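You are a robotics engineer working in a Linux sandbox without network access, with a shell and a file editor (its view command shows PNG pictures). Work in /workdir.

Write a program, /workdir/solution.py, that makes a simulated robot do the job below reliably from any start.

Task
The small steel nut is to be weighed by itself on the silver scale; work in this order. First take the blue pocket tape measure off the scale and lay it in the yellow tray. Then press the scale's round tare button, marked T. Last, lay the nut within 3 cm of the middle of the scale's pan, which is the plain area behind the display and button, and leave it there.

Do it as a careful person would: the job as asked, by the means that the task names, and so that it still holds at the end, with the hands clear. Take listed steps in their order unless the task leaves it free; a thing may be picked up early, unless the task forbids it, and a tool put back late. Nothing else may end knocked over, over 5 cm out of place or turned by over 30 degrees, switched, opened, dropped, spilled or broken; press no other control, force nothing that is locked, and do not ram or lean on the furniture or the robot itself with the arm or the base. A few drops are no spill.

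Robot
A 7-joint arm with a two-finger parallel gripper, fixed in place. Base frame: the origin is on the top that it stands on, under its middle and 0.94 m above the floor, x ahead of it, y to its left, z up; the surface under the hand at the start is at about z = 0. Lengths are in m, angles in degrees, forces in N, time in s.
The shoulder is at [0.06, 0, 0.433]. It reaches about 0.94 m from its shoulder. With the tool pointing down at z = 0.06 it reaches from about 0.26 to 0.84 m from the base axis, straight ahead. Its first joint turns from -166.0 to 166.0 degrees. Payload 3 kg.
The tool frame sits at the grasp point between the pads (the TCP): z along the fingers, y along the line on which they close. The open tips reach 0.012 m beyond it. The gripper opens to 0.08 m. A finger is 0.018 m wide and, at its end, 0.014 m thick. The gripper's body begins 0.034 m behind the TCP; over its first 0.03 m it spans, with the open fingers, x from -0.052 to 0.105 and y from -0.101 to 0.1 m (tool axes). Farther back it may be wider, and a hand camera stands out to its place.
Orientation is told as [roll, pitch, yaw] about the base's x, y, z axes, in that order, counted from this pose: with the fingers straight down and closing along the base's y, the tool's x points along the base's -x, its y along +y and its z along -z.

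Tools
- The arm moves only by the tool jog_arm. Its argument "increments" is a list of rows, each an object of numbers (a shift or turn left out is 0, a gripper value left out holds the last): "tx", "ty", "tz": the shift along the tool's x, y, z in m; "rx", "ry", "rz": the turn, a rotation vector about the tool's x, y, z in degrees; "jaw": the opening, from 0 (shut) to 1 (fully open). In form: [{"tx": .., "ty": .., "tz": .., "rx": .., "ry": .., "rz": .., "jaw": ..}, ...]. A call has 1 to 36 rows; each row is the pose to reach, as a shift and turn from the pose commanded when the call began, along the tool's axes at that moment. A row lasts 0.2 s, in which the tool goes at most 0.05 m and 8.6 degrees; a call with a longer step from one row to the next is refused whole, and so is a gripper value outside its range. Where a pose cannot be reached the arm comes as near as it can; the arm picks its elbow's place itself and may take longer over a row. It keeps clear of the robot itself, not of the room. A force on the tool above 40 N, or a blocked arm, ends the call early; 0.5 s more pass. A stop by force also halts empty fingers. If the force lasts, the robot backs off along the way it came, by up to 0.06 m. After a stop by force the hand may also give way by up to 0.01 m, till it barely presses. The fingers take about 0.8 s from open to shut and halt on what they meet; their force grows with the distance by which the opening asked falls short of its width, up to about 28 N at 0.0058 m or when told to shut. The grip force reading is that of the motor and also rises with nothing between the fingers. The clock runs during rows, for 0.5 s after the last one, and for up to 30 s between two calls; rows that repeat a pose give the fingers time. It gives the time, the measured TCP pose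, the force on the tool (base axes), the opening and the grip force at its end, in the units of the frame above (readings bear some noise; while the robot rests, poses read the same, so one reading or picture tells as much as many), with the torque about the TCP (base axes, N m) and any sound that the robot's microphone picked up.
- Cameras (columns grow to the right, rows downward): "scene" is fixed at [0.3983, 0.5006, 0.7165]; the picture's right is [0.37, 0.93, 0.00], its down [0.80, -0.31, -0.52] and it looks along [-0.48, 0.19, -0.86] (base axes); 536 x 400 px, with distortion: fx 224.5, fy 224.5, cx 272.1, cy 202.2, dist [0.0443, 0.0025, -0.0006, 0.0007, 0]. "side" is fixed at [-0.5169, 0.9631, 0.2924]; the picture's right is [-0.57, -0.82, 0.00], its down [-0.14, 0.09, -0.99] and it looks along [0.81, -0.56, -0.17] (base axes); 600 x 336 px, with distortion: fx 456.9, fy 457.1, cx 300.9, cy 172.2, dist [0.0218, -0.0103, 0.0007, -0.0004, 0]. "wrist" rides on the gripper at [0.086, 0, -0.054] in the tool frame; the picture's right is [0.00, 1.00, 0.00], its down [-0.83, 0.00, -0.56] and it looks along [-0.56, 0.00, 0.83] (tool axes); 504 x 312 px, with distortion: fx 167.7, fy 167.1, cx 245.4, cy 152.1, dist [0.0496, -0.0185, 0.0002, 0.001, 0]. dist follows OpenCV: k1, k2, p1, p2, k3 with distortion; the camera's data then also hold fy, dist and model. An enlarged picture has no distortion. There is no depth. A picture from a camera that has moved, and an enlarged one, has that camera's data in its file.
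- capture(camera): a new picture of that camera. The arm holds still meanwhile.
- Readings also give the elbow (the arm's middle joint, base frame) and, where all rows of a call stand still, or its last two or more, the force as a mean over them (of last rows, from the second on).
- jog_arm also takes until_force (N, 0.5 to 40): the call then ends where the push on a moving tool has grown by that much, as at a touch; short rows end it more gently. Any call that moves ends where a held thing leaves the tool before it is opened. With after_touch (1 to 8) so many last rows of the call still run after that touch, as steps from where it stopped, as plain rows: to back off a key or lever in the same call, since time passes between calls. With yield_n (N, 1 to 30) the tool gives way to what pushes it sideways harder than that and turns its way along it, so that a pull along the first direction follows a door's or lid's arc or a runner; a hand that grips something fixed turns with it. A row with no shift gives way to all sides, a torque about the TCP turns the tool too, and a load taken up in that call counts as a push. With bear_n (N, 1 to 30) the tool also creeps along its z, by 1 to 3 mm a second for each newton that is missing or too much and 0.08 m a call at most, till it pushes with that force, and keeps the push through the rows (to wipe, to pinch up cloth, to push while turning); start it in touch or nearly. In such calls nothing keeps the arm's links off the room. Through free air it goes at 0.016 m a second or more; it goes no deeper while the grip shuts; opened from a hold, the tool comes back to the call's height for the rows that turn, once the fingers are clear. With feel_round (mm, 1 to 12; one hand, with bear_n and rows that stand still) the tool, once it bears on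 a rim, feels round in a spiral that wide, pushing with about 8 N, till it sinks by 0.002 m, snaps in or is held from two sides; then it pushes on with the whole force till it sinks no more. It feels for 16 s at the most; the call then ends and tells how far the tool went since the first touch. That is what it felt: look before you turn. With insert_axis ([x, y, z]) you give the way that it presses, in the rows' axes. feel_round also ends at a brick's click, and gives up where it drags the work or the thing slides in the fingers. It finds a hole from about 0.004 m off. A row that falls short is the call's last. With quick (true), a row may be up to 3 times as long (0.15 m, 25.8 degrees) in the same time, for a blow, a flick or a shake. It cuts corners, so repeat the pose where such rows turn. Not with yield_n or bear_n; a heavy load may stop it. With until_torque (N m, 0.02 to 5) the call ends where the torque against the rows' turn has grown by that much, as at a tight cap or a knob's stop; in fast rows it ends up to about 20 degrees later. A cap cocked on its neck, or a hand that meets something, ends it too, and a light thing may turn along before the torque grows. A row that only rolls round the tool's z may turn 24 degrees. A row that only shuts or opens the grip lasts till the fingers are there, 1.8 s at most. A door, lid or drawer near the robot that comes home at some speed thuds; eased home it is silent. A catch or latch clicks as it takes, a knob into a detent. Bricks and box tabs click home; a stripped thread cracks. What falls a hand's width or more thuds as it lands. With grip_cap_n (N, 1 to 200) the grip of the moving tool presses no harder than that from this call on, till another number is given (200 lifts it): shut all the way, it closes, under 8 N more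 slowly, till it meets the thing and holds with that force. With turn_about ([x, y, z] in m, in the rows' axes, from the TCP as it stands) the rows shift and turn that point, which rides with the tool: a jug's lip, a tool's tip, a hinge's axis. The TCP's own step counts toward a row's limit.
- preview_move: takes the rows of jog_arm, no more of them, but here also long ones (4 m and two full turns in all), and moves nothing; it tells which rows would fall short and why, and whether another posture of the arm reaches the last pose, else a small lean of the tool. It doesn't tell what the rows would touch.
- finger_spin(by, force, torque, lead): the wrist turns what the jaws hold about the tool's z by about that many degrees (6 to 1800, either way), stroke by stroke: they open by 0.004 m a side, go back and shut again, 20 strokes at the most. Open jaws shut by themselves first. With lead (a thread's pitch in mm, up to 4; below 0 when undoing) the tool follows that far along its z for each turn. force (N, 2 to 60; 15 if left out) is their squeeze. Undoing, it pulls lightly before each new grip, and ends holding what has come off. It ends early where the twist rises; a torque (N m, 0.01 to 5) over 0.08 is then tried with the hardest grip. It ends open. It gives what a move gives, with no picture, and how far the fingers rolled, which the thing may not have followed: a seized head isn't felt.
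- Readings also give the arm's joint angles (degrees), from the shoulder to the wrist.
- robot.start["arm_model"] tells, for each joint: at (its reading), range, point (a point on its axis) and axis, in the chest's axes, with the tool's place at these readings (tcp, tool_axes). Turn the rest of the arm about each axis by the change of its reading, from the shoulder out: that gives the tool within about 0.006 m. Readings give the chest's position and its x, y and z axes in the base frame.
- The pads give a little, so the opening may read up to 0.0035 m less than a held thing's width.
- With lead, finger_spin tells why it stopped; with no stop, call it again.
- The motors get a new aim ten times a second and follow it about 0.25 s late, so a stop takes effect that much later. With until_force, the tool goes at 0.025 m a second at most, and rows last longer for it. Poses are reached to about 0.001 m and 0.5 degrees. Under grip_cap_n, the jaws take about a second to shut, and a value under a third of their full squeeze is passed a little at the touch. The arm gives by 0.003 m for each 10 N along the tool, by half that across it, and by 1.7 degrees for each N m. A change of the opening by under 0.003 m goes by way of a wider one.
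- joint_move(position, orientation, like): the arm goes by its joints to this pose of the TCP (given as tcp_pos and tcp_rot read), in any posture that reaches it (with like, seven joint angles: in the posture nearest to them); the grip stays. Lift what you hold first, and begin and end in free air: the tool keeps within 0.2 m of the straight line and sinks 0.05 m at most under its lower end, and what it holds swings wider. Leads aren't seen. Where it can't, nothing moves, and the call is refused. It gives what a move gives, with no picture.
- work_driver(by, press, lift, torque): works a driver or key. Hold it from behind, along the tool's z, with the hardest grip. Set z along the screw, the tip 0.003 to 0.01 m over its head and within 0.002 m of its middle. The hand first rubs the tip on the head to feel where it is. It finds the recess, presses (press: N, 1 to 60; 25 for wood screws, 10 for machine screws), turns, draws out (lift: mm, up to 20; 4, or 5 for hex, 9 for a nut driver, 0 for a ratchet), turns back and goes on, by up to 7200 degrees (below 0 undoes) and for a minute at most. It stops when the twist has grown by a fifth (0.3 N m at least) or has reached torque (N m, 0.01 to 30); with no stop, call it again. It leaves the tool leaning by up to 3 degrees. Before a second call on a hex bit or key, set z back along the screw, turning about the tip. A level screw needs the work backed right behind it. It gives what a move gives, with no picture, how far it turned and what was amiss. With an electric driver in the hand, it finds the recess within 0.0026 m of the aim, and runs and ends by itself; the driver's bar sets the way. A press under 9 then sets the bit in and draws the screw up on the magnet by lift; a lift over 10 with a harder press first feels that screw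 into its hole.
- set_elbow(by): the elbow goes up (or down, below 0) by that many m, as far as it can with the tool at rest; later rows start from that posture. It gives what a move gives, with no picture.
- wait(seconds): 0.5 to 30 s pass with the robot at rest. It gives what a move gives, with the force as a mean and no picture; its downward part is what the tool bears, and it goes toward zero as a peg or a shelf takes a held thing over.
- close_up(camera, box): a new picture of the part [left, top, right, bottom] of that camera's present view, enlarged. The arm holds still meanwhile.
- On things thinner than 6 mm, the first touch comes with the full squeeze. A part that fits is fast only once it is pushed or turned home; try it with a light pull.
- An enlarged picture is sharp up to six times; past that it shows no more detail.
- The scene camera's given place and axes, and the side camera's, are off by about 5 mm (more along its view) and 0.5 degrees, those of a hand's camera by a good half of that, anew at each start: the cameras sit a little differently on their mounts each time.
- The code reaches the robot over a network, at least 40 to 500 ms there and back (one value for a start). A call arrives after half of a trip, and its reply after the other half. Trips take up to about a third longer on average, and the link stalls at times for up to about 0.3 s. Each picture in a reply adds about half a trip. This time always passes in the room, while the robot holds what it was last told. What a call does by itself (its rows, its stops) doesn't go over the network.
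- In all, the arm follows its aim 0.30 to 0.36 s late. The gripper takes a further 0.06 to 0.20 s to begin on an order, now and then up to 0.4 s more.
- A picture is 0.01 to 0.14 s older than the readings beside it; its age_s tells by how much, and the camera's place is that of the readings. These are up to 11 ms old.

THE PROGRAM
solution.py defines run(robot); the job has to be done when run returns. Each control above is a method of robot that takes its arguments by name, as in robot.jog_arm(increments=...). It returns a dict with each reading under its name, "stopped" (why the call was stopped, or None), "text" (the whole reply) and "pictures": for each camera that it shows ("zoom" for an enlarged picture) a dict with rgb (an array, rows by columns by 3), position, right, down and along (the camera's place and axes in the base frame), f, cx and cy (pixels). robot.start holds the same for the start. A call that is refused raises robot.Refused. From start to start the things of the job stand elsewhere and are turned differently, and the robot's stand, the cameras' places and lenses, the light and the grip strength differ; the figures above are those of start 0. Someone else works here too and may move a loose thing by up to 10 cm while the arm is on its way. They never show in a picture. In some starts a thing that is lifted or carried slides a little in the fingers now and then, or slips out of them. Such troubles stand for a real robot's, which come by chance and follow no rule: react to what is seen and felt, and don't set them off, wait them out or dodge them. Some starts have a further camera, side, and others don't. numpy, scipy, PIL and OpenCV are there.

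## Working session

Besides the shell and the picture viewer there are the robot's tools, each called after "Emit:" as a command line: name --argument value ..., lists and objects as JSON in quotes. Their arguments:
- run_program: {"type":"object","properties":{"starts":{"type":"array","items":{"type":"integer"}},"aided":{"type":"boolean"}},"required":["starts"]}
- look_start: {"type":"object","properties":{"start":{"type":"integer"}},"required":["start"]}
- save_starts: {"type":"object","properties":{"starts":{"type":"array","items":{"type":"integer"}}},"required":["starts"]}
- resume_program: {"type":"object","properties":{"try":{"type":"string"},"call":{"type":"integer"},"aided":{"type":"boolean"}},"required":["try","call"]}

Start 0 reads:
time_s: 0.0
tcp_pos: [-0.0874, 0.3242, 0.3235]
tcp_rot: [0.0, 0.0, 0.0]
contact_force: [-1.1, -0.7, 0.1]
torque: [0.03, 0.02, -0.02]
finger_gap: 0.0801
gripper_force: 0.1
joint angles: [52.3, -50.9, 65.1, 157.0, 52.2, 63.1, 75.7]
elbow: [-0.1361, -0.1327, 0.6603]
chest position: [-0.0001, 0.0002, 0.4331]
chest axes: [[1.0, 0.0002, 0.0], [-0.0002, 1.0, 0.0], [0.0, 0.0, 1.0]]
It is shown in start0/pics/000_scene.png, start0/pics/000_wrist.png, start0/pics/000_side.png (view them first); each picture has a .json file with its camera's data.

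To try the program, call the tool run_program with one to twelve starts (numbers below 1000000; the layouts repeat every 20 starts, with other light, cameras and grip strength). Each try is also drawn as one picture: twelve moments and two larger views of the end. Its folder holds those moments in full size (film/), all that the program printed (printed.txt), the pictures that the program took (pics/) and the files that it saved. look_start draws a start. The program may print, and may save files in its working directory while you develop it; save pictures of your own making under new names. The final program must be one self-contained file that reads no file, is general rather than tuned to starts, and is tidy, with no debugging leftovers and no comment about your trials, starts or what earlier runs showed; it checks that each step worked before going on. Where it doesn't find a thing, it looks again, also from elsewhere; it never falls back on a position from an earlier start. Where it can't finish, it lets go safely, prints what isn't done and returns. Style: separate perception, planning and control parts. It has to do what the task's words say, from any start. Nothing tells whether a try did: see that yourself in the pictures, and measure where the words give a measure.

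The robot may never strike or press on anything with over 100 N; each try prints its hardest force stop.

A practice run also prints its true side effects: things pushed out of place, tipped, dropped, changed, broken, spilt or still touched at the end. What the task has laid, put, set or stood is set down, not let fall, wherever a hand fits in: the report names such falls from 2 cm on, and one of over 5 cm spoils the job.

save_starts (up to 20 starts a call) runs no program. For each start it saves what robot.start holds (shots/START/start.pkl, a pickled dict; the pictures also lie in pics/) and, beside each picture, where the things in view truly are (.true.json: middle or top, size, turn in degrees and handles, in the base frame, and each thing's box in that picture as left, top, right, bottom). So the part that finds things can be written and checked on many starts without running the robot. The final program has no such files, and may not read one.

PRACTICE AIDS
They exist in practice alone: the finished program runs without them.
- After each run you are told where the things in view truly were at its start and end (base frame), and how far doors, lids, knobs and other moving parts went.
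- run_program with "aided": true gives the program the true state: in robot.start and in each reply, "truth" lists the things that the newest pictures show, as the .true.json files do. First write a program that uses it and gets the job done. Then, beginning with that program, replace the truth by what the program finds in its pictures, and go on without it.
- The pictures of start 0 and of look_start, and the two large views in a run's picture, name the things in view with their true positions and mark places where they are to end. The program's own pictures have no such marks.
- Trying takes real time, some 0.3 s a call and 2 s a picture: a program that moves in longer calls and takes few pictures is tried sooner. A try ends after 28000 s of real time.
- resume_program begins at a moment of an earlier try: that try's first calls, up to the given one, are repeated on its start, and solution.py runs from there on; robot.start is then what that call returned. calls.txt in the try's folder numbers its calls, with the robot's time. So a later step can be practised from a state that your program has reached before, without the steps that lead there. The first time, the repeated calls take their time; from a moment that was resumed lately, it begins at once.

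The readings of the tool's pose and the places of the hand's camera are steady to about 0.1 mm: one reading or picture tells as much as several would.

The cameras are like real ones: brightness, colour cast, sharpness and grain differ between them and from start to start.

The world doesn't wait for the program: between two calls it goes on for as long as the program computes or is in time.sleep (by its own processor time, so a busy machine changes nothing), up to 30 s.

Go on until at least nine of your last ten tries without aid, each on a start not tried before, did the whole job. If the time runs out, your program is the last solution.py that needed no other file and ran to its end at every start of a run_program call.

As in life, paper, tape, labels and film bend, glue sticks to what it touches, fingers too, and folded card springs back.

```bash
cd /workdir; ls -laR . | head -50; cat start0/pics/*.json; nproc; free -g; python3 -c "import cv2, scipy, numpy; print(cv2.__version__, scipy.__version__, numpy.__version__)"; pip list 2>/dev/null
```

```text
.:
total 16
drwxr-xr-x  4 agent agent 4096 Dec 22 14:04 .
drwxr-xr-x 22 root  root  4096 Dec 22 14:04 ..
drwxr-xr-x  2 agent agent 4096 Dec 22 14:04 pics
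drwxr-xr-x  3 agent agent 4096 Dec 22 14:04 start0

./pics:
total 8
drwxr-xr-x 2 agent agent 4096 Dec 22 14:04 .
drwxr-xr-x 4 agent agent 4096 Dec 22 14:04 ..

./start0:
total 12
drwxr-xr-x 3 agent agent 4096 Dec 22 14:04 .
drwxr-xr-x 4 agent agent 4096 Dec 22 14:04 ..
drwxr-xr-x 2 agent agent 4096 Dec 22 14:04 pics

./start0/pics:
total 776
drwxr-xr-x 2 agent agent   4096 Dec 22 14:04 .
drwxr-xr-x 3 agent agent   4096 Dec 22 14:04 ..
-rw-r--r-- 1 agent agent    275 Jan  1  1970 000_scene.json
-rw-r--r-- 1 agent agent 301252 Jan  1  1970 000_scene.png
-rw-r--r-- 1 agent agent    279 Jan  1  1970 000_side.json
-rw-r--r-- 1 agent agent 251626 Jan  1  1970 000_side.png
-rw-r--r-- 1 agent agent    270 Jan  1  1970 000_wrist.json
-rw-r--r-- 1 agent agent 214078 Jan  1  1970 000_wrist.png
{"position": [0.3983, 0.5006, 0.7165], "right": [0.3678, 0.9299, 0.0], "down": [0.7956, -0.3147, -0.5177], "along": [-0.4814, 0.1904, -0.8555], "f": 224.5, "cx": 272.1, "cy": 202.2, "fy": 224.5, "dist": [0.0443, 0.0025, -0.0006, 0.0007, 0], "model": "radial", "age_s": 0.022}{"position": [-0.5169, 0.9631, 0.2924], "right": [-0.5715, -0.8206, 0.0], "down": [-0.1358, 0.0946, -0.9862], "along": [0.8093, -0.5636, -0.1655], "f": 456.9, "cx": 300.9, "cy": 172.2, "fy": 457.1, "dist": [0.0218, -0.0103, 0.0007, -0.0004, 0], "model": "radial", "age_s": 0.039}{"position": [-0.1723, 0.3232, 0.3778], "right": [-0.0012, 1.0, -0.0], "down": [0.8273, 0.001, 0.5619], "along": [0.5619, 0.0007, -0.8273], "f": 167.7, "cx": 245.4, "cy": 152.1, "fy": 167.1, "dist": [0.0496, -0.0185, 0.0002, 0.001, 0], "model": "radial", "age_s": 0.038}2
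               total        used        free      shared  buff/cache   available
Mem:               3           0           3           0           0           3
Swap:              0           0           0
4.12.0 1.16.1 2.3.5
```

View /workdir/start0/pics/000_scene.png

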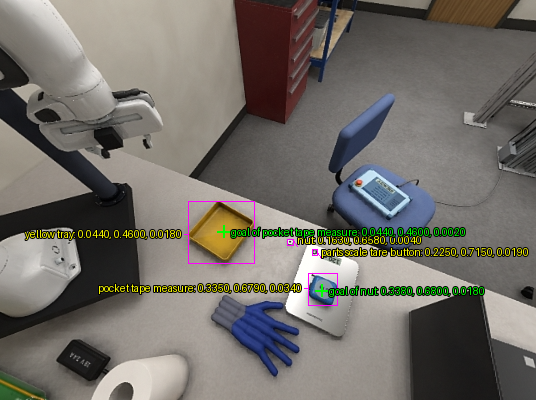

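View /workdir/start0/pics/000_wrist.png

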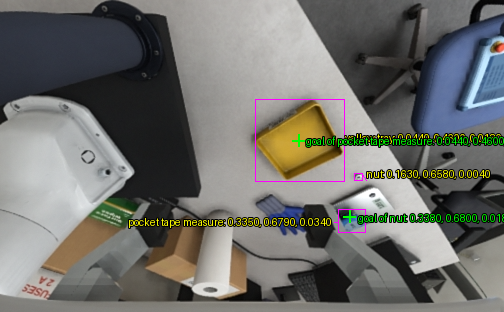

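View /workdir/start0/pics/000_side.png

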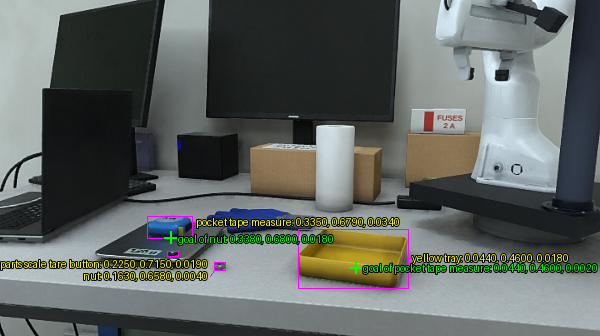

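Emit:
save_starts --starts '[0,1,2,3,4,5,6,7,8,9,10,11,12,13,14,15,16,17,18,19]'

```text
shots/0: start.pkl, pics/000_scene.true.json, pics/000_wrist.true.json, pics/000_side.true.json
shots/1: start.pkl, pics/000_scene.true.json, pics/000_wrist.true.json, pics/000_side.true.json
shots/2: start.pkl, pics/000_scene.true.json, pics/000_wrist.true.json, pics/000_side.true.json
shots/3: start.pkl, pics/000_scene.true.json, pics/000_wrist.true.json, pics/000_side.true.json
shots/4: start.pkl, pics/000_scene.true.json, pics/000_wrist.true.json, pics/000_side.true.json
shots/5: start.pkl, pics/000_scene.true.json, pics/000_wrist.true.json, pics/000_side.true.json
shots/6: start.pkl, pics/000_scene.true.json, pics/000_wrist.true.json, pics/000_side.true.json
shots/7: start.pkl, pics/000_scene.true.json, pics/000_wrist.true.json, pics/000_side.true.json
shots/8: start.pkl, pics/000_scene.true.json, pics/000_wrist.true.json, pics/000_side.true.json
shots/9: start.pkl, pics/000_scene.true.json, pics/000_wrist.true.json, pics/000_side.true.json
shots/10: start.pkl, pics/000_scene.true.json, pics/000_wrist.true.json, pics/000_side.true.json
shots/11: start.pkl, pics/000_scene.true.json, pics/000_wrist.true.json, pics/000_side.true.json
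shots/12: start.pkl, pics/000_scene.true.json, pics/000_wrist.true.json, pics/000_side.true.json
shots/13: start.pkl, pics/000_scene.true.json, pics/000_wrist.true.json, pics/000_side.true.json
shots/14: start.pkl, pics/000_scene.true.json, pics/000_wrist.true.json, pics/000_side.true.json
shots/15: start.pkl, pics/000_scene.true.json, pics/000_wrist.true.json, pics/000_side.true.json
shots/16: start.pkl, pics/000_scene.true.json, pics/000_wrist.true.json, pics/000_side.true.json
shots/17: start.pkl, pics/000_scene.true.json, pics/000_wrist.true.json, pics/000_side.true.json
shots/18: start.pkl, pics/000_scene.true.json, pics/000_wrist.true.json, pics/000_side.true.json
shots/19: start.pkl, pics/000_scene.true.json, pics/000_wrist.true.json, pics/000_side.true.json
```

```bash
cd /workdir; ls -R shots/0 shots/1; cat shots/0/pics/*.true.json; python3 -c "
import pickle
d=pickle.load(open('shots/0/start.pkl','rb'))
for k,v in d.items():
    if k=='pictures':
        for c,p in v.items():
            print(c,{kk:(vv if kk!='rgb' else vv.shape) for kk,vv in p.items()})
    else: print(k,v)
"
```

```text
shots/0:
pics
start.pkl

shots/0/pics:
000_scene.json
000_scene.png
000_scene.true.json
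000_side.json
000_side.png
000_side.true.json
000_wrist.json
000_wrist.png
000_wrist.true.json

shots/1:
pics
start.pkl

shots/1/pics:
000_scene.json
000_scene.png
000_scene.true.json
000_side.json
000_side.png
000_side.true.json
000_wrist.json
000_wrist.png
000_wrist.true.json
{"time_s": 0.0, "things": [{"name": "pocket tape measure", "centre": [0.335, 0.679, 0.034], "size": [0.077, 0.066, 0.031], "yaw": -135.0, "tilt": 0, "foot_top_z": [0.018, 0.049], "box": [308, 273, 337, 305]}, {"name": "yellow to test tray", "top": [0.044, 0.46, 0.002], "size": [0.148, 0.148], "yaw": -53.0}, {"name": "parts scale tare button", "centre": [0.225, 0.715, 0.019], "handles": [[0.225, 0.715, 0.021]], "moves": "slides", "axis": [0.0, 0.0, -1.0], "now": -0.0, "shut_open": [0.0, 0.002], "box": [312, 249, 317, 255]}, {"name": "nut", "centre": [0.163, 0.658, 0.004], "size": [0.019, 0.016, 0.008], "yaw": -135.0, "tilt": 0, "foot_top_z": [0.0, 0.008], "box": [287, 239, 293, 245]}, {"name": "parts scale pan", "top": [0.338, 0.68, 0.018], "size": [0.146, 0.14], "yaw": -135.0}, {"name": "yellow tray", "centre": [0.044, 0.46, 0.018], "size": [0.16, 0.16, 0.035], "yaw": -53.0, "tilt": 0, "foot_top_z": [0.0, 0.035], "box": [188, 201, 254, 263]}]}{"time_s": 0.0, "things": [{"name": "pocket tape measure", "centre": [0.335, 0.679, 0.034], "size": [0.077, 0.066, 0.031], "yaw": -135.0, "tilt": 0, "foot_top_z": [0.018, 0.049], "box": [147, 216, 192, 238]}, {"name": "yellow to test tray", "top": [0.044, 0.46, 0.002], "size": [0.148, 0.148], "yaw": -53.0}, {"name": "parts scale tare button", "centre": [0.225, 0.715, 0.019], "handles": [[0.225, 0.715, 0.021]], "moves": "slides", "axis": [0.0, 0.0, -1.0], "now": -0.0, "shut_open": [0.0, 0.002], "box": [167, 251, 178, 256]}, {"name": "nut", "centre": [0.163, 0.658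, 0.004], "size": [0.019, 0.016, 0.008], "yaw": -135.0, "tilt": 0, "foot_top_z": [0.0, 0.008], "box": [214, 262, 225, 270]}, {"name": "parts scale pan", "top": [0.338, 0.68, 0.018], "size": [0.146, 0.14], "yaw": -135.0}, {"name": "yellow tray", "centre": [0.044, 0.46, 0.018], "size": [0.16, 0.16, 0.035], "yaw": -53.0, "tilt": 0, "foot_top_z": [0.0, 0.035], "box": [298, 229, 408, 288]}]}{"time_s": 0.0, "things": [{"name": "pocket tape measure", "centre": [0.335, 0.679, 0.034], "size": [0.077, 0.066, 0.031], "yaw": -135.0, "tilt": 0, "foot_top_z": [0.018, 0.049], "box": [338, 209, 365, 232]}, {"name": "yellow to test tray", "top": [0.044, 0.46, 0.002], "size": [0.148, 0.148], "yaw": -53.0}, {"name": "parts scale tare button", "centre": [0.225, 0.715, 0.019], "handles": [[0.225, 0.715, 0.021]], "moves": "slides", "axis": [0.0, 0.0, -1.0], "now": -0.0, "shut_open": [0.0, 0.002]}, {"name": "nut", "centre": [0.163, 0.658, 0.004], "size": [0.019, 0.016, 0.008], "yaw": -135.0, "tilt": 0, "foot_top_z": [0.0, 0.008], "box": [354, 173, 362, 180]}, {"name": "parts scale pan", "top": [0.338, 0.68, 0.018], "size": [0.146, 0.14], "yaw": -135.0}, {"name": "yellow tray", "centre": [0.044, 0.46, 0.018], "size": [0.16, 0.16, 0.035], "yaw": -53.0, "tilt": 0, "foot_top_z": [0.0, 0.035], "box": [255, 99, 344, 181]}]}stopped None
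text time_s: 0.0
tcp_pos: [-0.0874, 0.3242, 0.3235]
tcp_rot: [0.0, 0.0, 0.0]
contact_force: [-1.1, -0.7, 0.1]
torque: [0.03, 0.02, -0.02]
finger_gap: 0.0801
gripper_force: 0.1
joint angles: [52.3, -50.9, 65.1, 157.0, 52.2, 63.1, 75.7]
elbow: [-0.1361, -0.1327, 0.6603]
chest position: [-0.0001, 0.0002, 0.4331]
chest axes: [[1.0, 0.0002, 0.0], [-0.0002, 1.0, 0.0], [0.0, 0.0, 1.0]]
time_s 0.0
tcp_pos [-0.0874, 0.3242, 0.3235]
tcp_rot [0.0, 0.0, 0.0]
contact_force [-1.1, -0.7, 0.1]
torque [0.03, 0.02, -0.02]
finger_gap 0.0801
gripper_force 0.1
joint angles [52.3, -50.9, 65.1, 157.0, 52.2, 63.1, 75.7]
elbow [-0.1361, -0.1327, 0.6603]
chest position [-0.0001, 0.0002, 0.4331]
chest axes [[1.0, 0.0002, 0.0], [-0.0002, 1.0, 0.0], [0.0, 0.0, 1.0]]
scene {'position': array([0.3983, 0.5006, 0.7165]), 'right': array([0.3678, 0.9299, 0.    ]), 'down': array([ 0.7956, -0.3147, -0.5177]), 'along': array([-0.4814,  0.1904, -0.8555]), 'f': 224.5, 'cx': 272.1, 'cy': 202.2, 'fy': 224.5, 'dist': array([ 0.0443,  0.0025, -0.0006,  0.0007,  0.    ]), 'model': 'radial', 'age_s': 0.022, 'rgb': (400, 536, 3)}
wrist {'position': array([-0.1723,  0.3232,  0.3778]), 'right': array([-0.0012,  1.    , -0.    ]), 'down': array([0.8273, 0.001 , 0.5619]), 'along': array([ 5.619e-01,  7.000e-04, -8.273e-01]), 'f': 167.7, 'cx': 245.4, 'cy': 152.1, 'fy': 167.1, 'dist': array([ 0.0496, -0.0185,  0.0002,  0.001 ,  0.    ]), 'model': 'radial', 'age_s': 0.038, 'rgb': (312, 504, 3)}
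side {'position': array([-0.5169,  0.9631,  0.2924]), 'right': array([-0.5715, -0.8206,  0.    ]), 'down': array([-0.1358,  0.0946, -0.9862]), 'along': array([ 0.8093, -0.5636, -0.1655]), 'f': 456.9, 'cx': 300.9, 'cy': 172.2, 'fy': 457.1, 'dist': array([ 0.0218, -0.0103,  0.0007, -0.0004,  0.    ]), 'model': 'radial', 'age_s': 0.039, 'rgb': (336, 600, 3)}
arm_model {'at': [52.33, -50.92, 65.13, 157.0, 52.18, 63.07, 75.73], 'range': [[-164.0, 164.0], [-99.0, 99.0], [-164.0, 164.0], [6.0, 174.0], [-164.0, 164.0], [-33.0, 179.0], [-209.0, 119.0]], 'point': [[0.06, 0.0, 0.0], [0.06, 0.0, 0.0], [-0.0899, -0.1942, 0.1992], [-0.1358, -0.1311, 0.2262], [-0.1091, 0.239, 0.0974], [-0.1091, 0.239, 0.0974], [-0.0874, 0.3243, -0.0096]], 'axis': [[0.0, 0.0, 1.0], [-0.7915, 0.6111, 0.0], [-0.4744, -0.6144, 0.6304], [-0.6824, -0.1957, -0.7043], [0.2194, 0.8642, -0.4528], [-0.9692, 0.2461, 0.0001], [-0.0001, 0.0002, -1.0]], 'slides': [False, False, False, False, False, False, False], 'tcp': [-0.0874, 0.3243, -0.1096], 'tool_axes': [[-1.0, -0.0005, 0.0001], [-0.0005, 1.0, 0.0002], [-0.0001, 0.0002, -1.0]]}
```

```bash
cd /workdir; python3 -c "
import pickle, json
for s in range(20):
    d=pickle.load(open(f'shots/{s}/start.pkl','rb'))
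    print(s,d['tcp_pos'],d['tcp_rot'],[(c,p['rgb'].shape,p['position'],p['f']) for c,p in d['pictures'].items()])
"
```

```text
0 [-0.0874, 0.3242, 0.3235] [0.0, 0.0, 0.0] [('scene', (400, 536, 3), array([0.3983, 0.5006, 0.7165]), 224.5), ('wrist', (312, 504, 3), array([-0.1723,  0.3232,  0.3778]), 167.7), ('side', (336, 600, 3), array([-0.5169,  0.9631,  0.2924]), 456.9)]
1 [-0.0014, 0.4529, 0.31] [0.0, 0.0, 0.0] [('scene', (400, 536, 3), array([0.2193, 0.6502, 0.716 ]), 208.0), ('wrist', (312, 504, 3), array([-0.0873,  0.4551,  0.3645]), 167.7), ('side', (336, 600, 3), array([-0.098 ,  1.1807,  0.4326]), 456.9)]
2 [0.3017, 0.3797, 0.2275] [0.0, 0.0, 0.0] [('scene', (400, 536, 3), array([0.0519, 0.6506, 0.7166]), 206.4), ('wrist', (312, 504, 3), array([0.2175, 0.3802, 0.2818]), 167.7), ('side', (336, 600, 3), array([0.0328, 1.2758, 0.2845]), 456.9)]
3 [-0.0185, 0.4839, 0.3055] [0.1, 0.1, 0.1] [('scene', (400, 536, 3), array([0.3985, 0.6486, 0.5566]), 180.0), ('wrist', (312, 504, 3), array([-0.1034,  0.4847,  0.3601]), 167.7), ('side', (336, 600, 3), array([-0.6227,  0.5423,  0.384 ]), 456.9)]
4 [-0.0003, 0.4146, 0.3108] [0.0, 0.0, 0.0] [('scene', (400, 536, 3), array([0.3987, 0.6485, 0.5566]), 181.0), ('wrist', (312, 504, 3), array([-0.088 ,  0.4135,  0.3651]), 167.7), ('side', (336, 600, 3), array([0.52  , 1.1399, 0.4942]), 400.2)]
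5 [0.3286, 0.2941, 0.2791] [0.0, 0.0, 0.0] [('scene', (400, 536, 3), array([0.0506, 0.6483, 0.7165]), 264.7), ('wrist', (312, 504, 3), array([0.2408, 0.2947, 0.3333]), 167.7), ('side', (336, 600, 3), array([-0.4889,  0.7512,  0.3939]), 456.9)]
6 [-0.1864, 0.4892, 0.3296] [0.0, 0.0, 0.0] [('scene', (400, 536, 3), array([0.3984, 0.5011, 0.7166]), 258.1), ('wrist', (312, 504, 3), array([-0.272 ,  0.4875,  0.3839]), 167.7), ('side', (336, 600, 3), array([-0.5503,  0.9621,  0.4133]), 456.9)]
7 [0.1279, 0.5398, 0.2344] [0.0, 0.0, 0.0] [('scene', (400, 536, 3), array([0.3988, 0.4992, 0.5562]), 240.8), ('wrist', (312, 504, 3), array([0.0401, 0.5383, 0.2889]), 167.7), ('side', (336, 600, 3), array([0.8965, 0.3095, 0.4757]), 456.9)]
8 [0.5026, 0.2465, 0.2341] [0.0, 0.0, 0.0] [('scene', (400, 536, 3), array([0.052 , 0.6489, 0.5568]), 205.6), ('wrist', (312, 504, 3), array([0.4161, 0.2447, 0.2887]), 167.7), ('side', (336, 600, 3), array([-0.5348,  0.4936,  0.5207]), 456.9)]
9 [-0.1137, 0.5434, 0.2452] [0.0, 0.0, 0.0] [('scene', (400, 536, 3), array([0.3985, 0.5016, 0.5567]), 200.9), ('wrist', (312, 504, 3), array([-0.2009,  0.5448,  0.2997]), 167.7), ('side', (336, 600, 3), array([0.0918, 1.334 , 0.4165]), 456.9)]
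10 [0.4904, 0.2699, 0.2714] [0.0, 0.0, 0.0] [('scene', (400, 536, 3), array([0.22  , 0.4996, 0.716 ]), 249.9), ('wrist', (312, 504, 3), array([0.4021, 0.2695, 0.3255]), 167.7), ('side', (336, 600, 3), array([-0.5005,  0.777 ,  0.3946]), 456.9)]
11 [0.5121, 0.2258, 0.2464] [0.0, 0.0, 0.0] [('scene', (400, 536, 3), array([0.052 , 0.6484, 0.5571]), 261.4), ('wrist', (312, 504, 3), array([0.4245, 0.2245, 0.3006]), 167.7), ('side', (336, 600, 3), array([0.1113, 1.0214, 0.4631]), 456.9)]
12 [0.4631, 0.1446, 0.291] [0.0, 0.0, 0.0] [('scene', (400, 536, 3), array([0.0509, 0.6478, 0.5568]), 213.2), ('wrist', (312, 504, 3), array([0.3758, 0.1427, 0.3452]), 167.7), ('side', (336, 600, 3), array([-0.5363,  0.4746,  0.4668]), 456.9)]
13 [0.4635, 0.2627, 0.3213] [0.0, 0.0, 0.0] [('scene', (400, 536, 3), array([0.2209, 0.6481, 0.5566]), 179.1), ('wrist', (312, 504, 3), array([0.378 , 0.2613, 0.3757]), 167.7), ('side', (336, 600, 3), array([-0.6213,  0.1537,  0.3462]), 456.9)]
14 [0.4781, 0.0818, 0.2872] [0.0, 0.0, -0.1] [('scene', (400, 536, 3), array([0.2203, 0.6473, 0.5572]), 257.9), ('wrist', (312, 504, 3), array([0.3934, 0.0804, 0.3418]), 167.7), ('side', (336, 600, 3), array([0.0387, 0.9672, 0.5037]), 456.9)]
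15 [0.2457, 0.4183, 0.2505] [0.0, 0.0, 0.0] [('scene', (400, 536, 3), array([0.0508, 0.5   , 0.556 ]), 218.6), ('wrist', (312, 504, 3), array([0.1609, 0.4173, 0.3046]), 167.7), ('side', (336, 600, 3), array([-0.5559,  0.5246,  0.4551]), 456.9)]
16 [-0.082, 0.5439, 0.3094] [0.0, 0.0, 0.0] [('scene', (400, 536, 3), array([0.3982, 0.501 , 0.5566]), 197.4), ('wrist', (312, 504, 3), array([-0.168 ,  0.542 ,  0.3641]), 167.7), ('side', (336, 600, 3), array([-0.7201,  0.5737,  0.3351]), 456.9)]
17 [-0.0495, 0.4444, 0.2818] [0.0, 0.0, 0.0] [('scene', (400, 536, 3), array([0.3985, 0.6499, 0.7163]), 241.2), ('wrist', (312, 504, 3), array([-0.1372,  0.4435,  0.3362]), 167.7), ('side', (336, 600, 3), array([-0.5611,  0.7618,  0.4352]), 456.9)]
18 [-0.1066, 0.548, 0.3079] [0.0, 0.0, 0.0] [('scene', (400, 536, 3), array([0.3977, 0.5007, 0.5569]), 203.2), ('wrist', (312, 504, 3), array([-0.1935,  0.5491,  0.3621]), 167.7), ('side', (336, 600, 3), array([-0.4769,  1.0035,  0.357 ]), 456.9)]
19 [0.2277, 0.4432, 0.3021] [0.0, 0.0, 0.0] [('scene', (400, 536, 3), array([0.3999, 0.6475, 0.557 ]), 240.8), ('wrist', (312, 504, 3), array([0.1416, 0.4447, 0.3563]), 167.7), ('side', (336, 600, 3), array([0.0897, 1.0068, 0.308 ]), 456.9)]
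```

```bash
cd /workdir; mkdir -p dev/v; python3 -c "
import pickle, json, cv2, numpy as np
for g in range(5):
    ims=[]
    for s in range(4*g,4*g+4):
        d=pickle.load(open(f'shots/{s}/start.pkl','rb'))
        im=cv2.resize(d['pictures']['scene']['rgb'][:,:,::-1],None,fx=1.6,fy=1.6,interpolation=cv2.INTER_CUBIC)
        cv2.putText(im,str(s),(10,30),0,1,(0,255,0),2)
        ims.append(im)
    cv2.imwrite(f'dev/v/scene{g}.png',np.vstack([np.hstack(ims[:2]),np.hstack(ims[2:])]))
for s in range(20):
    T={}
    for c in ['scene','wrist','side']:
        for t in json.load(open(f'shots/{s}/pics/000_{c}.true.json'))['things']: T[t['name']]=t
    print(s)
    for k,t in T.items(): print('   ',k,t.get('centre',t.get('top')),t.get('size'),t.get('yaw'),t.get('foot_top_z'))
"
```

```text
0
    pocket tape measure [0.335, 0.679, 0.034] [0.077, 0.066, 0.031] -135.0 [0.018, 0.049]
    yellow to test tray [0.044, 0.46, 0.002] [0.148, 0.148] -53.0 None
    parts scale tare button [0.225, 0.715, 0.019] None None None
    nut [0.163, 0.658, 0.004] [0.019, 0.016, 0.008] -135.0 [0.0, 0.008]
    parts scale pan [0.338, 0.68, 0.018] [0.146, 0.14] -135.0 None
    yellow tray [0.044, 0.46, 0.018] [0.16, 0.16, 0.035] -53.0 [0.0, 0.035]
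1
    pocket tape measure [0.441, 0.643, 0.034] [0.077, 0.066, 0.031] -135.0 [0.018, 0.049]
    yellow to test tray [0.189, 0.259, 0.002] [0.148, 0.148] -171.0 None
    parts scale tare button [0.331, 0.68, 0.019] None None None
    nut [0.269, 0.622, 0.004] [0.019, 0.016, 0.008] -135.0 [0.0, 0.008]
    parts scale pan [0.444, 0.645, 0.018] [0.146, 0.14] -135.0 None
    yellow tray [0.189, 0.259, 0.018] [0.16, 0.16, 0.035] -171.0 [0.0, 0.035]
2
    pocket tape measure [0.441, 0.643, 0.034] [0.077, 0.066, 0.031] -135.0 [0.018, 0.049]
    yellow to test tray [0.156, 0.556, 0.002] [0.148, 0.148] 130.0 None
    parts scale tare button [0.331, 0.68, 0.019] None None None
    nut [0.269, 0.622, 0.004] [0.019, 0.016, 0.008] -135.0 [0.0, 0.008]
    parts scale pan [0.444, 0.645, 0.018] [0.146, 0.14] -135.0 None
    work glove [0.449, 0.43, 0.011] None None None
    paper towel roll [0.481, 0.204, 0.105] [0.096, 0.091, 0.21] -135.0 [0.0, 0.21]
    yellow tray [0.156, 0.556, 0.018] [0.16, 0.16, 0.035] 130.0 [0.0, 0.035]
    parts scale [0.431, 0.658, 0.009] [0.17, 0.22, 0.018] -135.0 [0.0, 0.018]
    pull-out desk tray [0.432, 0.572, -0.099] None None None
    laptop power supply [0.361, 0.021, 0.014] [0.11, 0.048, 0.028] -135.0 [0.0, 0.028]
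    laptop lead [0.664, 0.321, 0.005] None None None
3
    pocket tape measure [0.406, 0.608, 0.034] [0.077, 0.066, 0.031] -135.0 [0.018, 0.049]
    yellow to test tray [0.159, 0.292, 0.002] [0.148, 0.148] 79.0 None
    parts scale tare button [0.296, 0.644, 0.019] None None None
    nut [0.233, 0.587, 0.004] [0.019, 0.016, 0.008] -135.0 [0.0, 0.008]
    parts scale pan [0.409, 0.61, 0.018] [0.146, 0.14] -135.0 None
    yellow tray [0.159, 0.292, 0.018] [0.16, 0.16, 0.035] 79.0 [0.0, 0.035]
4
    pocket tape measure [0.405, 0.608, 0.034] [0.077, 0.066, 0.031] -135.0 [0.018, 0.049]
    yellow to test tray [0.035, 0.397, 0.002] [0.148, 0.148] 98.0 None
    parts scale tare button [0.296, 0.644, 0.019] None None None
    nut [0.233, 0.587, 0.004] [0.019, 0.016, 0.008] -135.0 [0.0, 0.008]
    parts scale pan [0.408, 0.61, 0.018] [0.146, 0.14] -135.0 None
    yellow tray [0.035, 0.397, 0.018] [0.16, 0.16, 0.035] 98.0 [0.0, 0.035]
5
    pocket tape measure [0.405, 0.608, 0.034] [0.077, 0.066, 0.031] -135.0 [0.018, 0.049]
    yellow to test tray [0.107, 0.419, 0.002] [0.148, 0.148] -23.0 None
    parts scale tare button [0.296, 0.644, 0.019] None None None
    nut [0.233, 0.587, 0.004] [0.019, 0.016, 0.008] -135.0 [0.0, 0.008]
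    parts scale pan [0.408, 0.61, 0.018] [0.146, 0.14] -135.0 None
    paper towel roll [0.445, 0.169, 0.105] [0.096, 0.091, 0.21] -135.0 [0.0, 0.21]
    work glove [0.414, 0.395, 0.011] None None None
    yellow tray [0.107, 0.419, 0.018] [0.16, 0.16, 0.035] -23.0 [0.0, 0.035]
    long cardboard box [0.612, 0.103, 0.068] [0.36, 0.14, 0.135] -143.0 [0.0, 0.135]
    laptop power supply [0.325, -0.014, 0.014] [0.11, 0.048, 0.028] -135.0 [0.0, 0.028]
    laptop lead [0.628, 0.286, 0.005] None None None
    parts scale [0.396, 0.622, 0.009] [0.17, 0.22, 0.018] -135.0 [0.0, 0.018]
6
    pocket tape measure [0.406, 0.679, 0.034] [0.077, 0.066, 0.031] -135.0 [0.018, 0.049]
    yellow to test tray [0.036, 0.459, 0.002] [0.148, 0.148] -21.0 None
    parts scale tare button [0.296, 0.715, 0.019] None None None
    nut [0.233, 0.658, 0.004] [0.019, 0.016, 0.008] -135.0 [0.0, 0.008]
    parts scale pan [0.409, 0.68, 0.018] [0.146, 0.14] -135.0 None
    yellow tray [0.036, 0.459, 0.018] [0.16, 0.16, 0.035] -21.0 [0.0, 0.035]
7
    pocket tape measure [0.335, 0.608, 0.034] [0.077, 0.066, 0.031] -135.0 [0.018, 0.049]
    yellow to test tray [-0.006, 0.352, 0.002] [0.148, 0.148] -34.0 None
    parts scale tare button [0.225, 0.644, 0.019] None None None
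    nut [0.163, 0.587, 0.004] [0.019, 0.016, 0.008] -135.0 [0.0, 0.008]
    parts scale pan [0.338, 0.61, 0.018] [0.146, 0.14] -135.0 None
    parts scale [0.325, 0.622, 0.009] [0.17, 0.22, 0.018] -135.0 [0.0, 0.018]
    yellow tray [-0.006, 0.352, 0.018] [0.16, 0.16, 0.035] -34.0 [0.0, 0.035]
    work glove [0.343, 0.395, 0.011] None None None
8
    pocket tape measure [0.37, 0.714, 0.034] [0.077, 0.066, 0.031] -135.0 [0.018, 0.049]
    yellow to test tray [0.163, 0.348, 0.002] [0.148, 0.148] -114.0 None
    parts scale tare button [0.261, 0.75, 0.019] None None None
    nut [0.198, 0.693, 0.004] [0.019, 0.016, 0.008] -135.0 [0.0, 0.008]
    parts scale pan [0.373, 0.716, 0.018] [0.146, 0.14] -135.0 None
    paper towel roll [0.41, 0.275, 0.105] [0.096, 0.091, 0.21] -135.0 [0.0, 0.21]
    long cardboard box [0.576, 0.209, 0.068] [0.36, 0.14, 0.135] -143.0 [0.0, 0.135]
    laptop lead [0.593, 0.392, 0.005] None None None
    right monitor screen [0.74, 0.163, 0.402] None None None
    right monitor [0.755, 0.144, 0.172] [0.22, 0.135, 0.344] -142.0 [0.0, 0.344]
    laptop power supply [0.29, 0.092, 0.014] [0.11, 0.048, 0.028] -135.0 [0.0, 0.028]
    work glove [0.378, 0.501, 0.011] None None None
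    yellow tray [0.163, 0.348, 0.018] [0.16, 0.16, 0.035] -114.0 [0.0, 0.035]
    fuse carton [0.46, -0.177, 0.208] [0.16, 0.09, 0.075] -140.0 [0.17, 0.245]
    pack of surface wipes [0.315, -0.074, 0.027] [0.215, 0.112, 0.053] -131.0 [0.0, 0.053]
9
    pocket tape measure [0.405, 0.679, 0.034] [0.077, 0.066, 0.031] -135.0 [0.018, 0.049]
    yellow to test tray [0.115, 0.482, 0.002] [0.148, 0.148] 160.0 None
    parts scale tare button [0.296, 0.715, 0.019] None None None
    nut [0.233, 0.658, 0.004] [0.019, 0.016, 0.008] -135.0 [0.0, 0.008]
    parts scale pan [0.408, 0.68, 0.018] [0.146, 0.14] -135.0 None
    yellow tray [0.115, 0.482, 0.018] [0.16, 0.16, 0.035] 160.0 [0.0, 0.035]
10
    pocket tape measure [0.405, 0.608, 0.034] [0.077, 0.066, 0.031] -135.0 [0.018, 0.049]
    yellow to test tray [0.019, 0.366, 0.002] [0.148, 0.148] -153.0 None
    parts scale tare button [0.296, 0.644, 0.019] None None None
    nut [0.233, 0.587, 0.004] [0.019, 0.016, 0.008] -135.0 [0.0, 0.008]
    parts scale pan [0.408, 0.61, 0.018] [0.146, 0.14] -135.0 None
    paper towel roll [0.445, 0.169, 0.105] [0.096, 0.091, 0.21] -135.0 [0.0, 0.21]
    long cardboard box [0.612, 0.103, 0.068] [0.36, 0.14, 0.135] -143.0 [0.0, 0.135]
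    work glove [0.414, 0.395, 0.011] None None None
    laptop lead [0.628, 0.286, 0.005] None None None
    right monitor screen [0.776, 0.057, 0.402] None None None
    laptop power supply [0.325, -0.014, 0.014] [0.11, 0.048, 0.028] -135.0 [0.0, 0.028]
    right monitor [0.79, 0.038, 0.172] [0.22, 0.135, 0.344] -142.0 [0.0, 0.344]
    parts scale [0.396, 0.622, 0.009] [0.17, 0.22, 0.018] -135.0 [0.0, 0.018]
11
    pocket tape measure [0.717, 0.193, 0.034] [0.077, 0.066, 0.031] 180.0 [0.018, 0.049]
    yellow to test tray [0.214, 0.297, 0.002] [0.148, 0.148] -26.0 None
    parts scale tare button [0.665, 0.296, 0.019] None None None
    nut [0.58, 0.3, 0.004] [0.019, 0.016, 0.008] 180.0 [0.0, 0.008]
    parts scale pan [0.72, 0.192, 0.018] [0.146, 0.14] 180.0 None
    work glove [0.572, 0.036, 0.011] None None None
    parts scale [0.72, 0.21, 0.009] [0.17, 0.22, 0.018] 180.0 [0.0, 0.018]
    pull-out desk tray [0.66, 0.149, -0.099] None None None
    yellow tray [0.214, 0.297, 0.018] [0.16, 0.16, 0.035] -26.0 [0.0, 0.035]
    paper towel roll [0.434, -0.146, 0.105] [0.096, 0.091, 0.21] 180.0 [0.0, 0.21]
12
    pocket tape measure [0.405, 0.608, 0.034] [0.077, 0.066, 0.031] -135.0 [0.018, 0.049]
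    yellow to test tray [0.073, 0.349, 0.002] [0.148, 0.148] 161.0 None
    parts scale tare button [0.296, 0.644, 0.019] None None None
    nut [0.233, 0.587, 0.004] [0.019, 0.016, 0.008] -135.0 [0.0, 0.008]
    parts scale pan [0.408, 0.61, 0.018] [0.146, 0.14] -135.0 None
    paper towel roll [0.445, 0.169, 0.105] [0.096, 0.091, 0.21] -135.0 [0.0, 0.21]
    long cardboard box [0.612, 0.103, 0.068] [0.36, 0.14, 0.135] -143.0 [0.0, 0.135]
    right monitor screen [0.776, 0.057, 0.402] None None None
    laptop power supply [0.325, -0.014, 0.014] [0.11, 0.048, 0.028] -135.0 [0.0, 0.028]
    laptop lead [0.628, 0.286, 0.005] None None None
    work glove [0.414, 0.395, 0.011] None None None
    right monitor [0.79, 0.038, 0.172] [0.22, 0.135, 0.344] -142.0 [0.0, 0.344]
    pack of surface wipes [0.35, -0.18, 0.027] [0.215, 0.112, 0.053] -131.0 [0.0, 0.053]
    fuse carton [0.495, -0.283, 0.208] [0.16, 0.09, 0.075] -140.0 [0.17, 0.245]
13
    pocket tape measure [0.37, 0.643, 0.034] [0.077, 0.066, 0.031] -135.0 [0.018, 0.049]
    yellow to test tray [0.014, 0.354, 0.002] [0.148, 0.148] 0.0 None
    parts scale tare button [0.261, 0.68, 0.019] None None None
    nut [0.198, 0.622, 0.004] [0.019, 0.016, 0.008] -135.0 [0.0, 0.008]
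    parts scale pan [0.373, 0.645, 0.018] [0.146, 0.14] -135.0 None
    paper towel roll [0.41, 0.204, 0.105] [0.096, 0.091, 0.21] -135.0 [0.0, 0.21]
    long cardboard box [0.576, 0.138, 0.068] [0.36, 0.14, 0.135] -143.0 [0.0, 0.135]
    right monitor screen [0.74, 0.093, 0.402] None None None
    laptop lead [0.593, 0.322, 0.005] None None None
    work glove [0.378, 0.43, 0.011] None None None
    right monitor [0.755, 0.073, 0.172] [0.22, 0.135, 0.344] -142.0 [0.0, 0.344]
    laptop power supply [0.29, 0.021, 0.014] [0.11, 0.048, 0.028] -135.0 [0.0, 0.028]
14
    pocket tape measure [0.667, 0.193, 0.034] [0.077, 0.066, 0.031] 180.0 [0.018, 0.049]
    yellow to test tray [0.179, 0.277, 0.002] [0.148, 0.148] -73.0 None
    parts scale tare button [0.615, 0.296, 0.019] None None None
    nut [0.53, 0.3, 0.004] [0.019, 0.016, 0.008] 180.0 [0.0, 0.008]
    parts scale pan [0.67, 0.192, 0.018] [0.146, 0.14] 180.0 None
    work glove [0.522, 0.036, 0.011] None None None
    paper towel roll [0.384, -0.146, 0.105] [0.096, 0.091, 0.21] 180.0 [0.0, 0.21]
    parts scale [0.67, 0.21, 0.009] [0.17, 0.22, 0.018] 180.0 [0.0, 0.018]
    laptop lead [0.596, -0.192, 0.005] None None None
15
    pocket tape measure [0.37, 0.573, 0.034] [0.077, 0.066, 0.031] -135.0 [0.018, 0.049]
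    yellow to test tray [0.081, 0.465, 0.002] [0.148, 0.148] -63.0 None
    parts scale tare button [0.261, 0.609, 0.019] None None None
    nut [0.198, 0.552, 0.004] [0.019, 0.016, 0.008] -135.0 [0.0, 0.008]
    parts scale pan [0.373, 0.574, 0.018] [0.146, 0.14] -135.0 None
    work glove [0.378, 0.359, 0.011] None None None
    yellow tray [0.081, 0.465, 0.018] [0.16, 0.16, 0.035] -63.0 [0.0, 0.035]
    parts scale [0.36, 0.587, 0.009] [0.17, 0.22, 0.018] -135.0 [0.0, 0.018]
    paper towel roll [0.41, 0.133, 0.105] [0.096, 0.091, 0.21] -135.0 [0.0, 0.21]
16
    pocket tape measure [0.37, 0.643, 0.034] [0.077, 0.066, 0.031] -135.0 [0.018, 0.049]
    yellow to test tray [0.012, 0.38, 0.002] [0.148, 0.148] 36.0 None
    parts scale tare button [0.261, 0.68, 0.019] None None None
    nut [0.198, 0.622, 0.004] [0.019, 0.016, 0.008] -135.0 [0.0, 0.008]
    parts scale pan [0.373, 0.645, 0.018] [0.146, 0.14] -135.0 None
    yellow tray [0.012, 0.38, 0.018] [0.16, 0.16, 0.035] 36.0 [0.0, 0.035]
17
    pocket tape measure [0.37, 0.643, 0.034] [0.077, 0.066, 0.031] -135.0 [0.018, 0.049]
    yellow to test tray [0.13, 0.338, 0.002] [0.148, 0.148] 55.0 None
    parts scale tare button [0.261, 0.68, 0.019] None None None
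    nut [0.198, 0.622, 0.004] [0.019, 0.016, 0.008] -135.0 [0.0, 0.008]
    parts scale pan [0.373, 0.645, 0.018] [0.146, 0.14] -135.0 None
    yellow tray [0.13, 0.338, 0.018] [0.16, 0.16, 0.035] 55.0 [0.0, 0.035]
18
    pocket tape measure [0.37, 0.714, 0.034] [0.077, 0.066, 0.031] -135.0 [0.018, 0.049]
    yellow to test tray [0.076, 0.572, 0.002] [0.148, 0.148] 99.0 None
    parts scale tare button [0.261, 0.75, 0.019] None None None
    nut [0.198, 0.693, 0.004] [0.019, 0.016, 0.008] -135.0 [0.0, 0.008]
    parts scale pan [0.373, 0.716, 0.018] [0.146, 0.14] -135.0 None
    yellow tray [0.076, 0.572, 0.018] [0.16, 0.16, 0.035] 99.0 [0.0, 0.035]
19
    pocket tape measure [0.717, 0.193, 0.034] [0.077, 0.066, 0.031] 180.0 [0.018, 0.049]
    yellow to test tray [0.318, 0.289, 0.002] [0.148, 0.148] 11.0 None
    parts scale tare button [0.665, 0.296, 0.019] None None None
    nut [0.58, 0.3, 0.004] [0.019, 0.016, 0.008] -180.0 [0.0, 0.008]
    parts scale pan [0.72, 0.192, 0.018] [0.146, 0.14] 180.0 None
    yellow tray [0.318, 0.289, 0.018] [0.16, 0.16, 0.035] 11.0 [0.0, 0.035]
```

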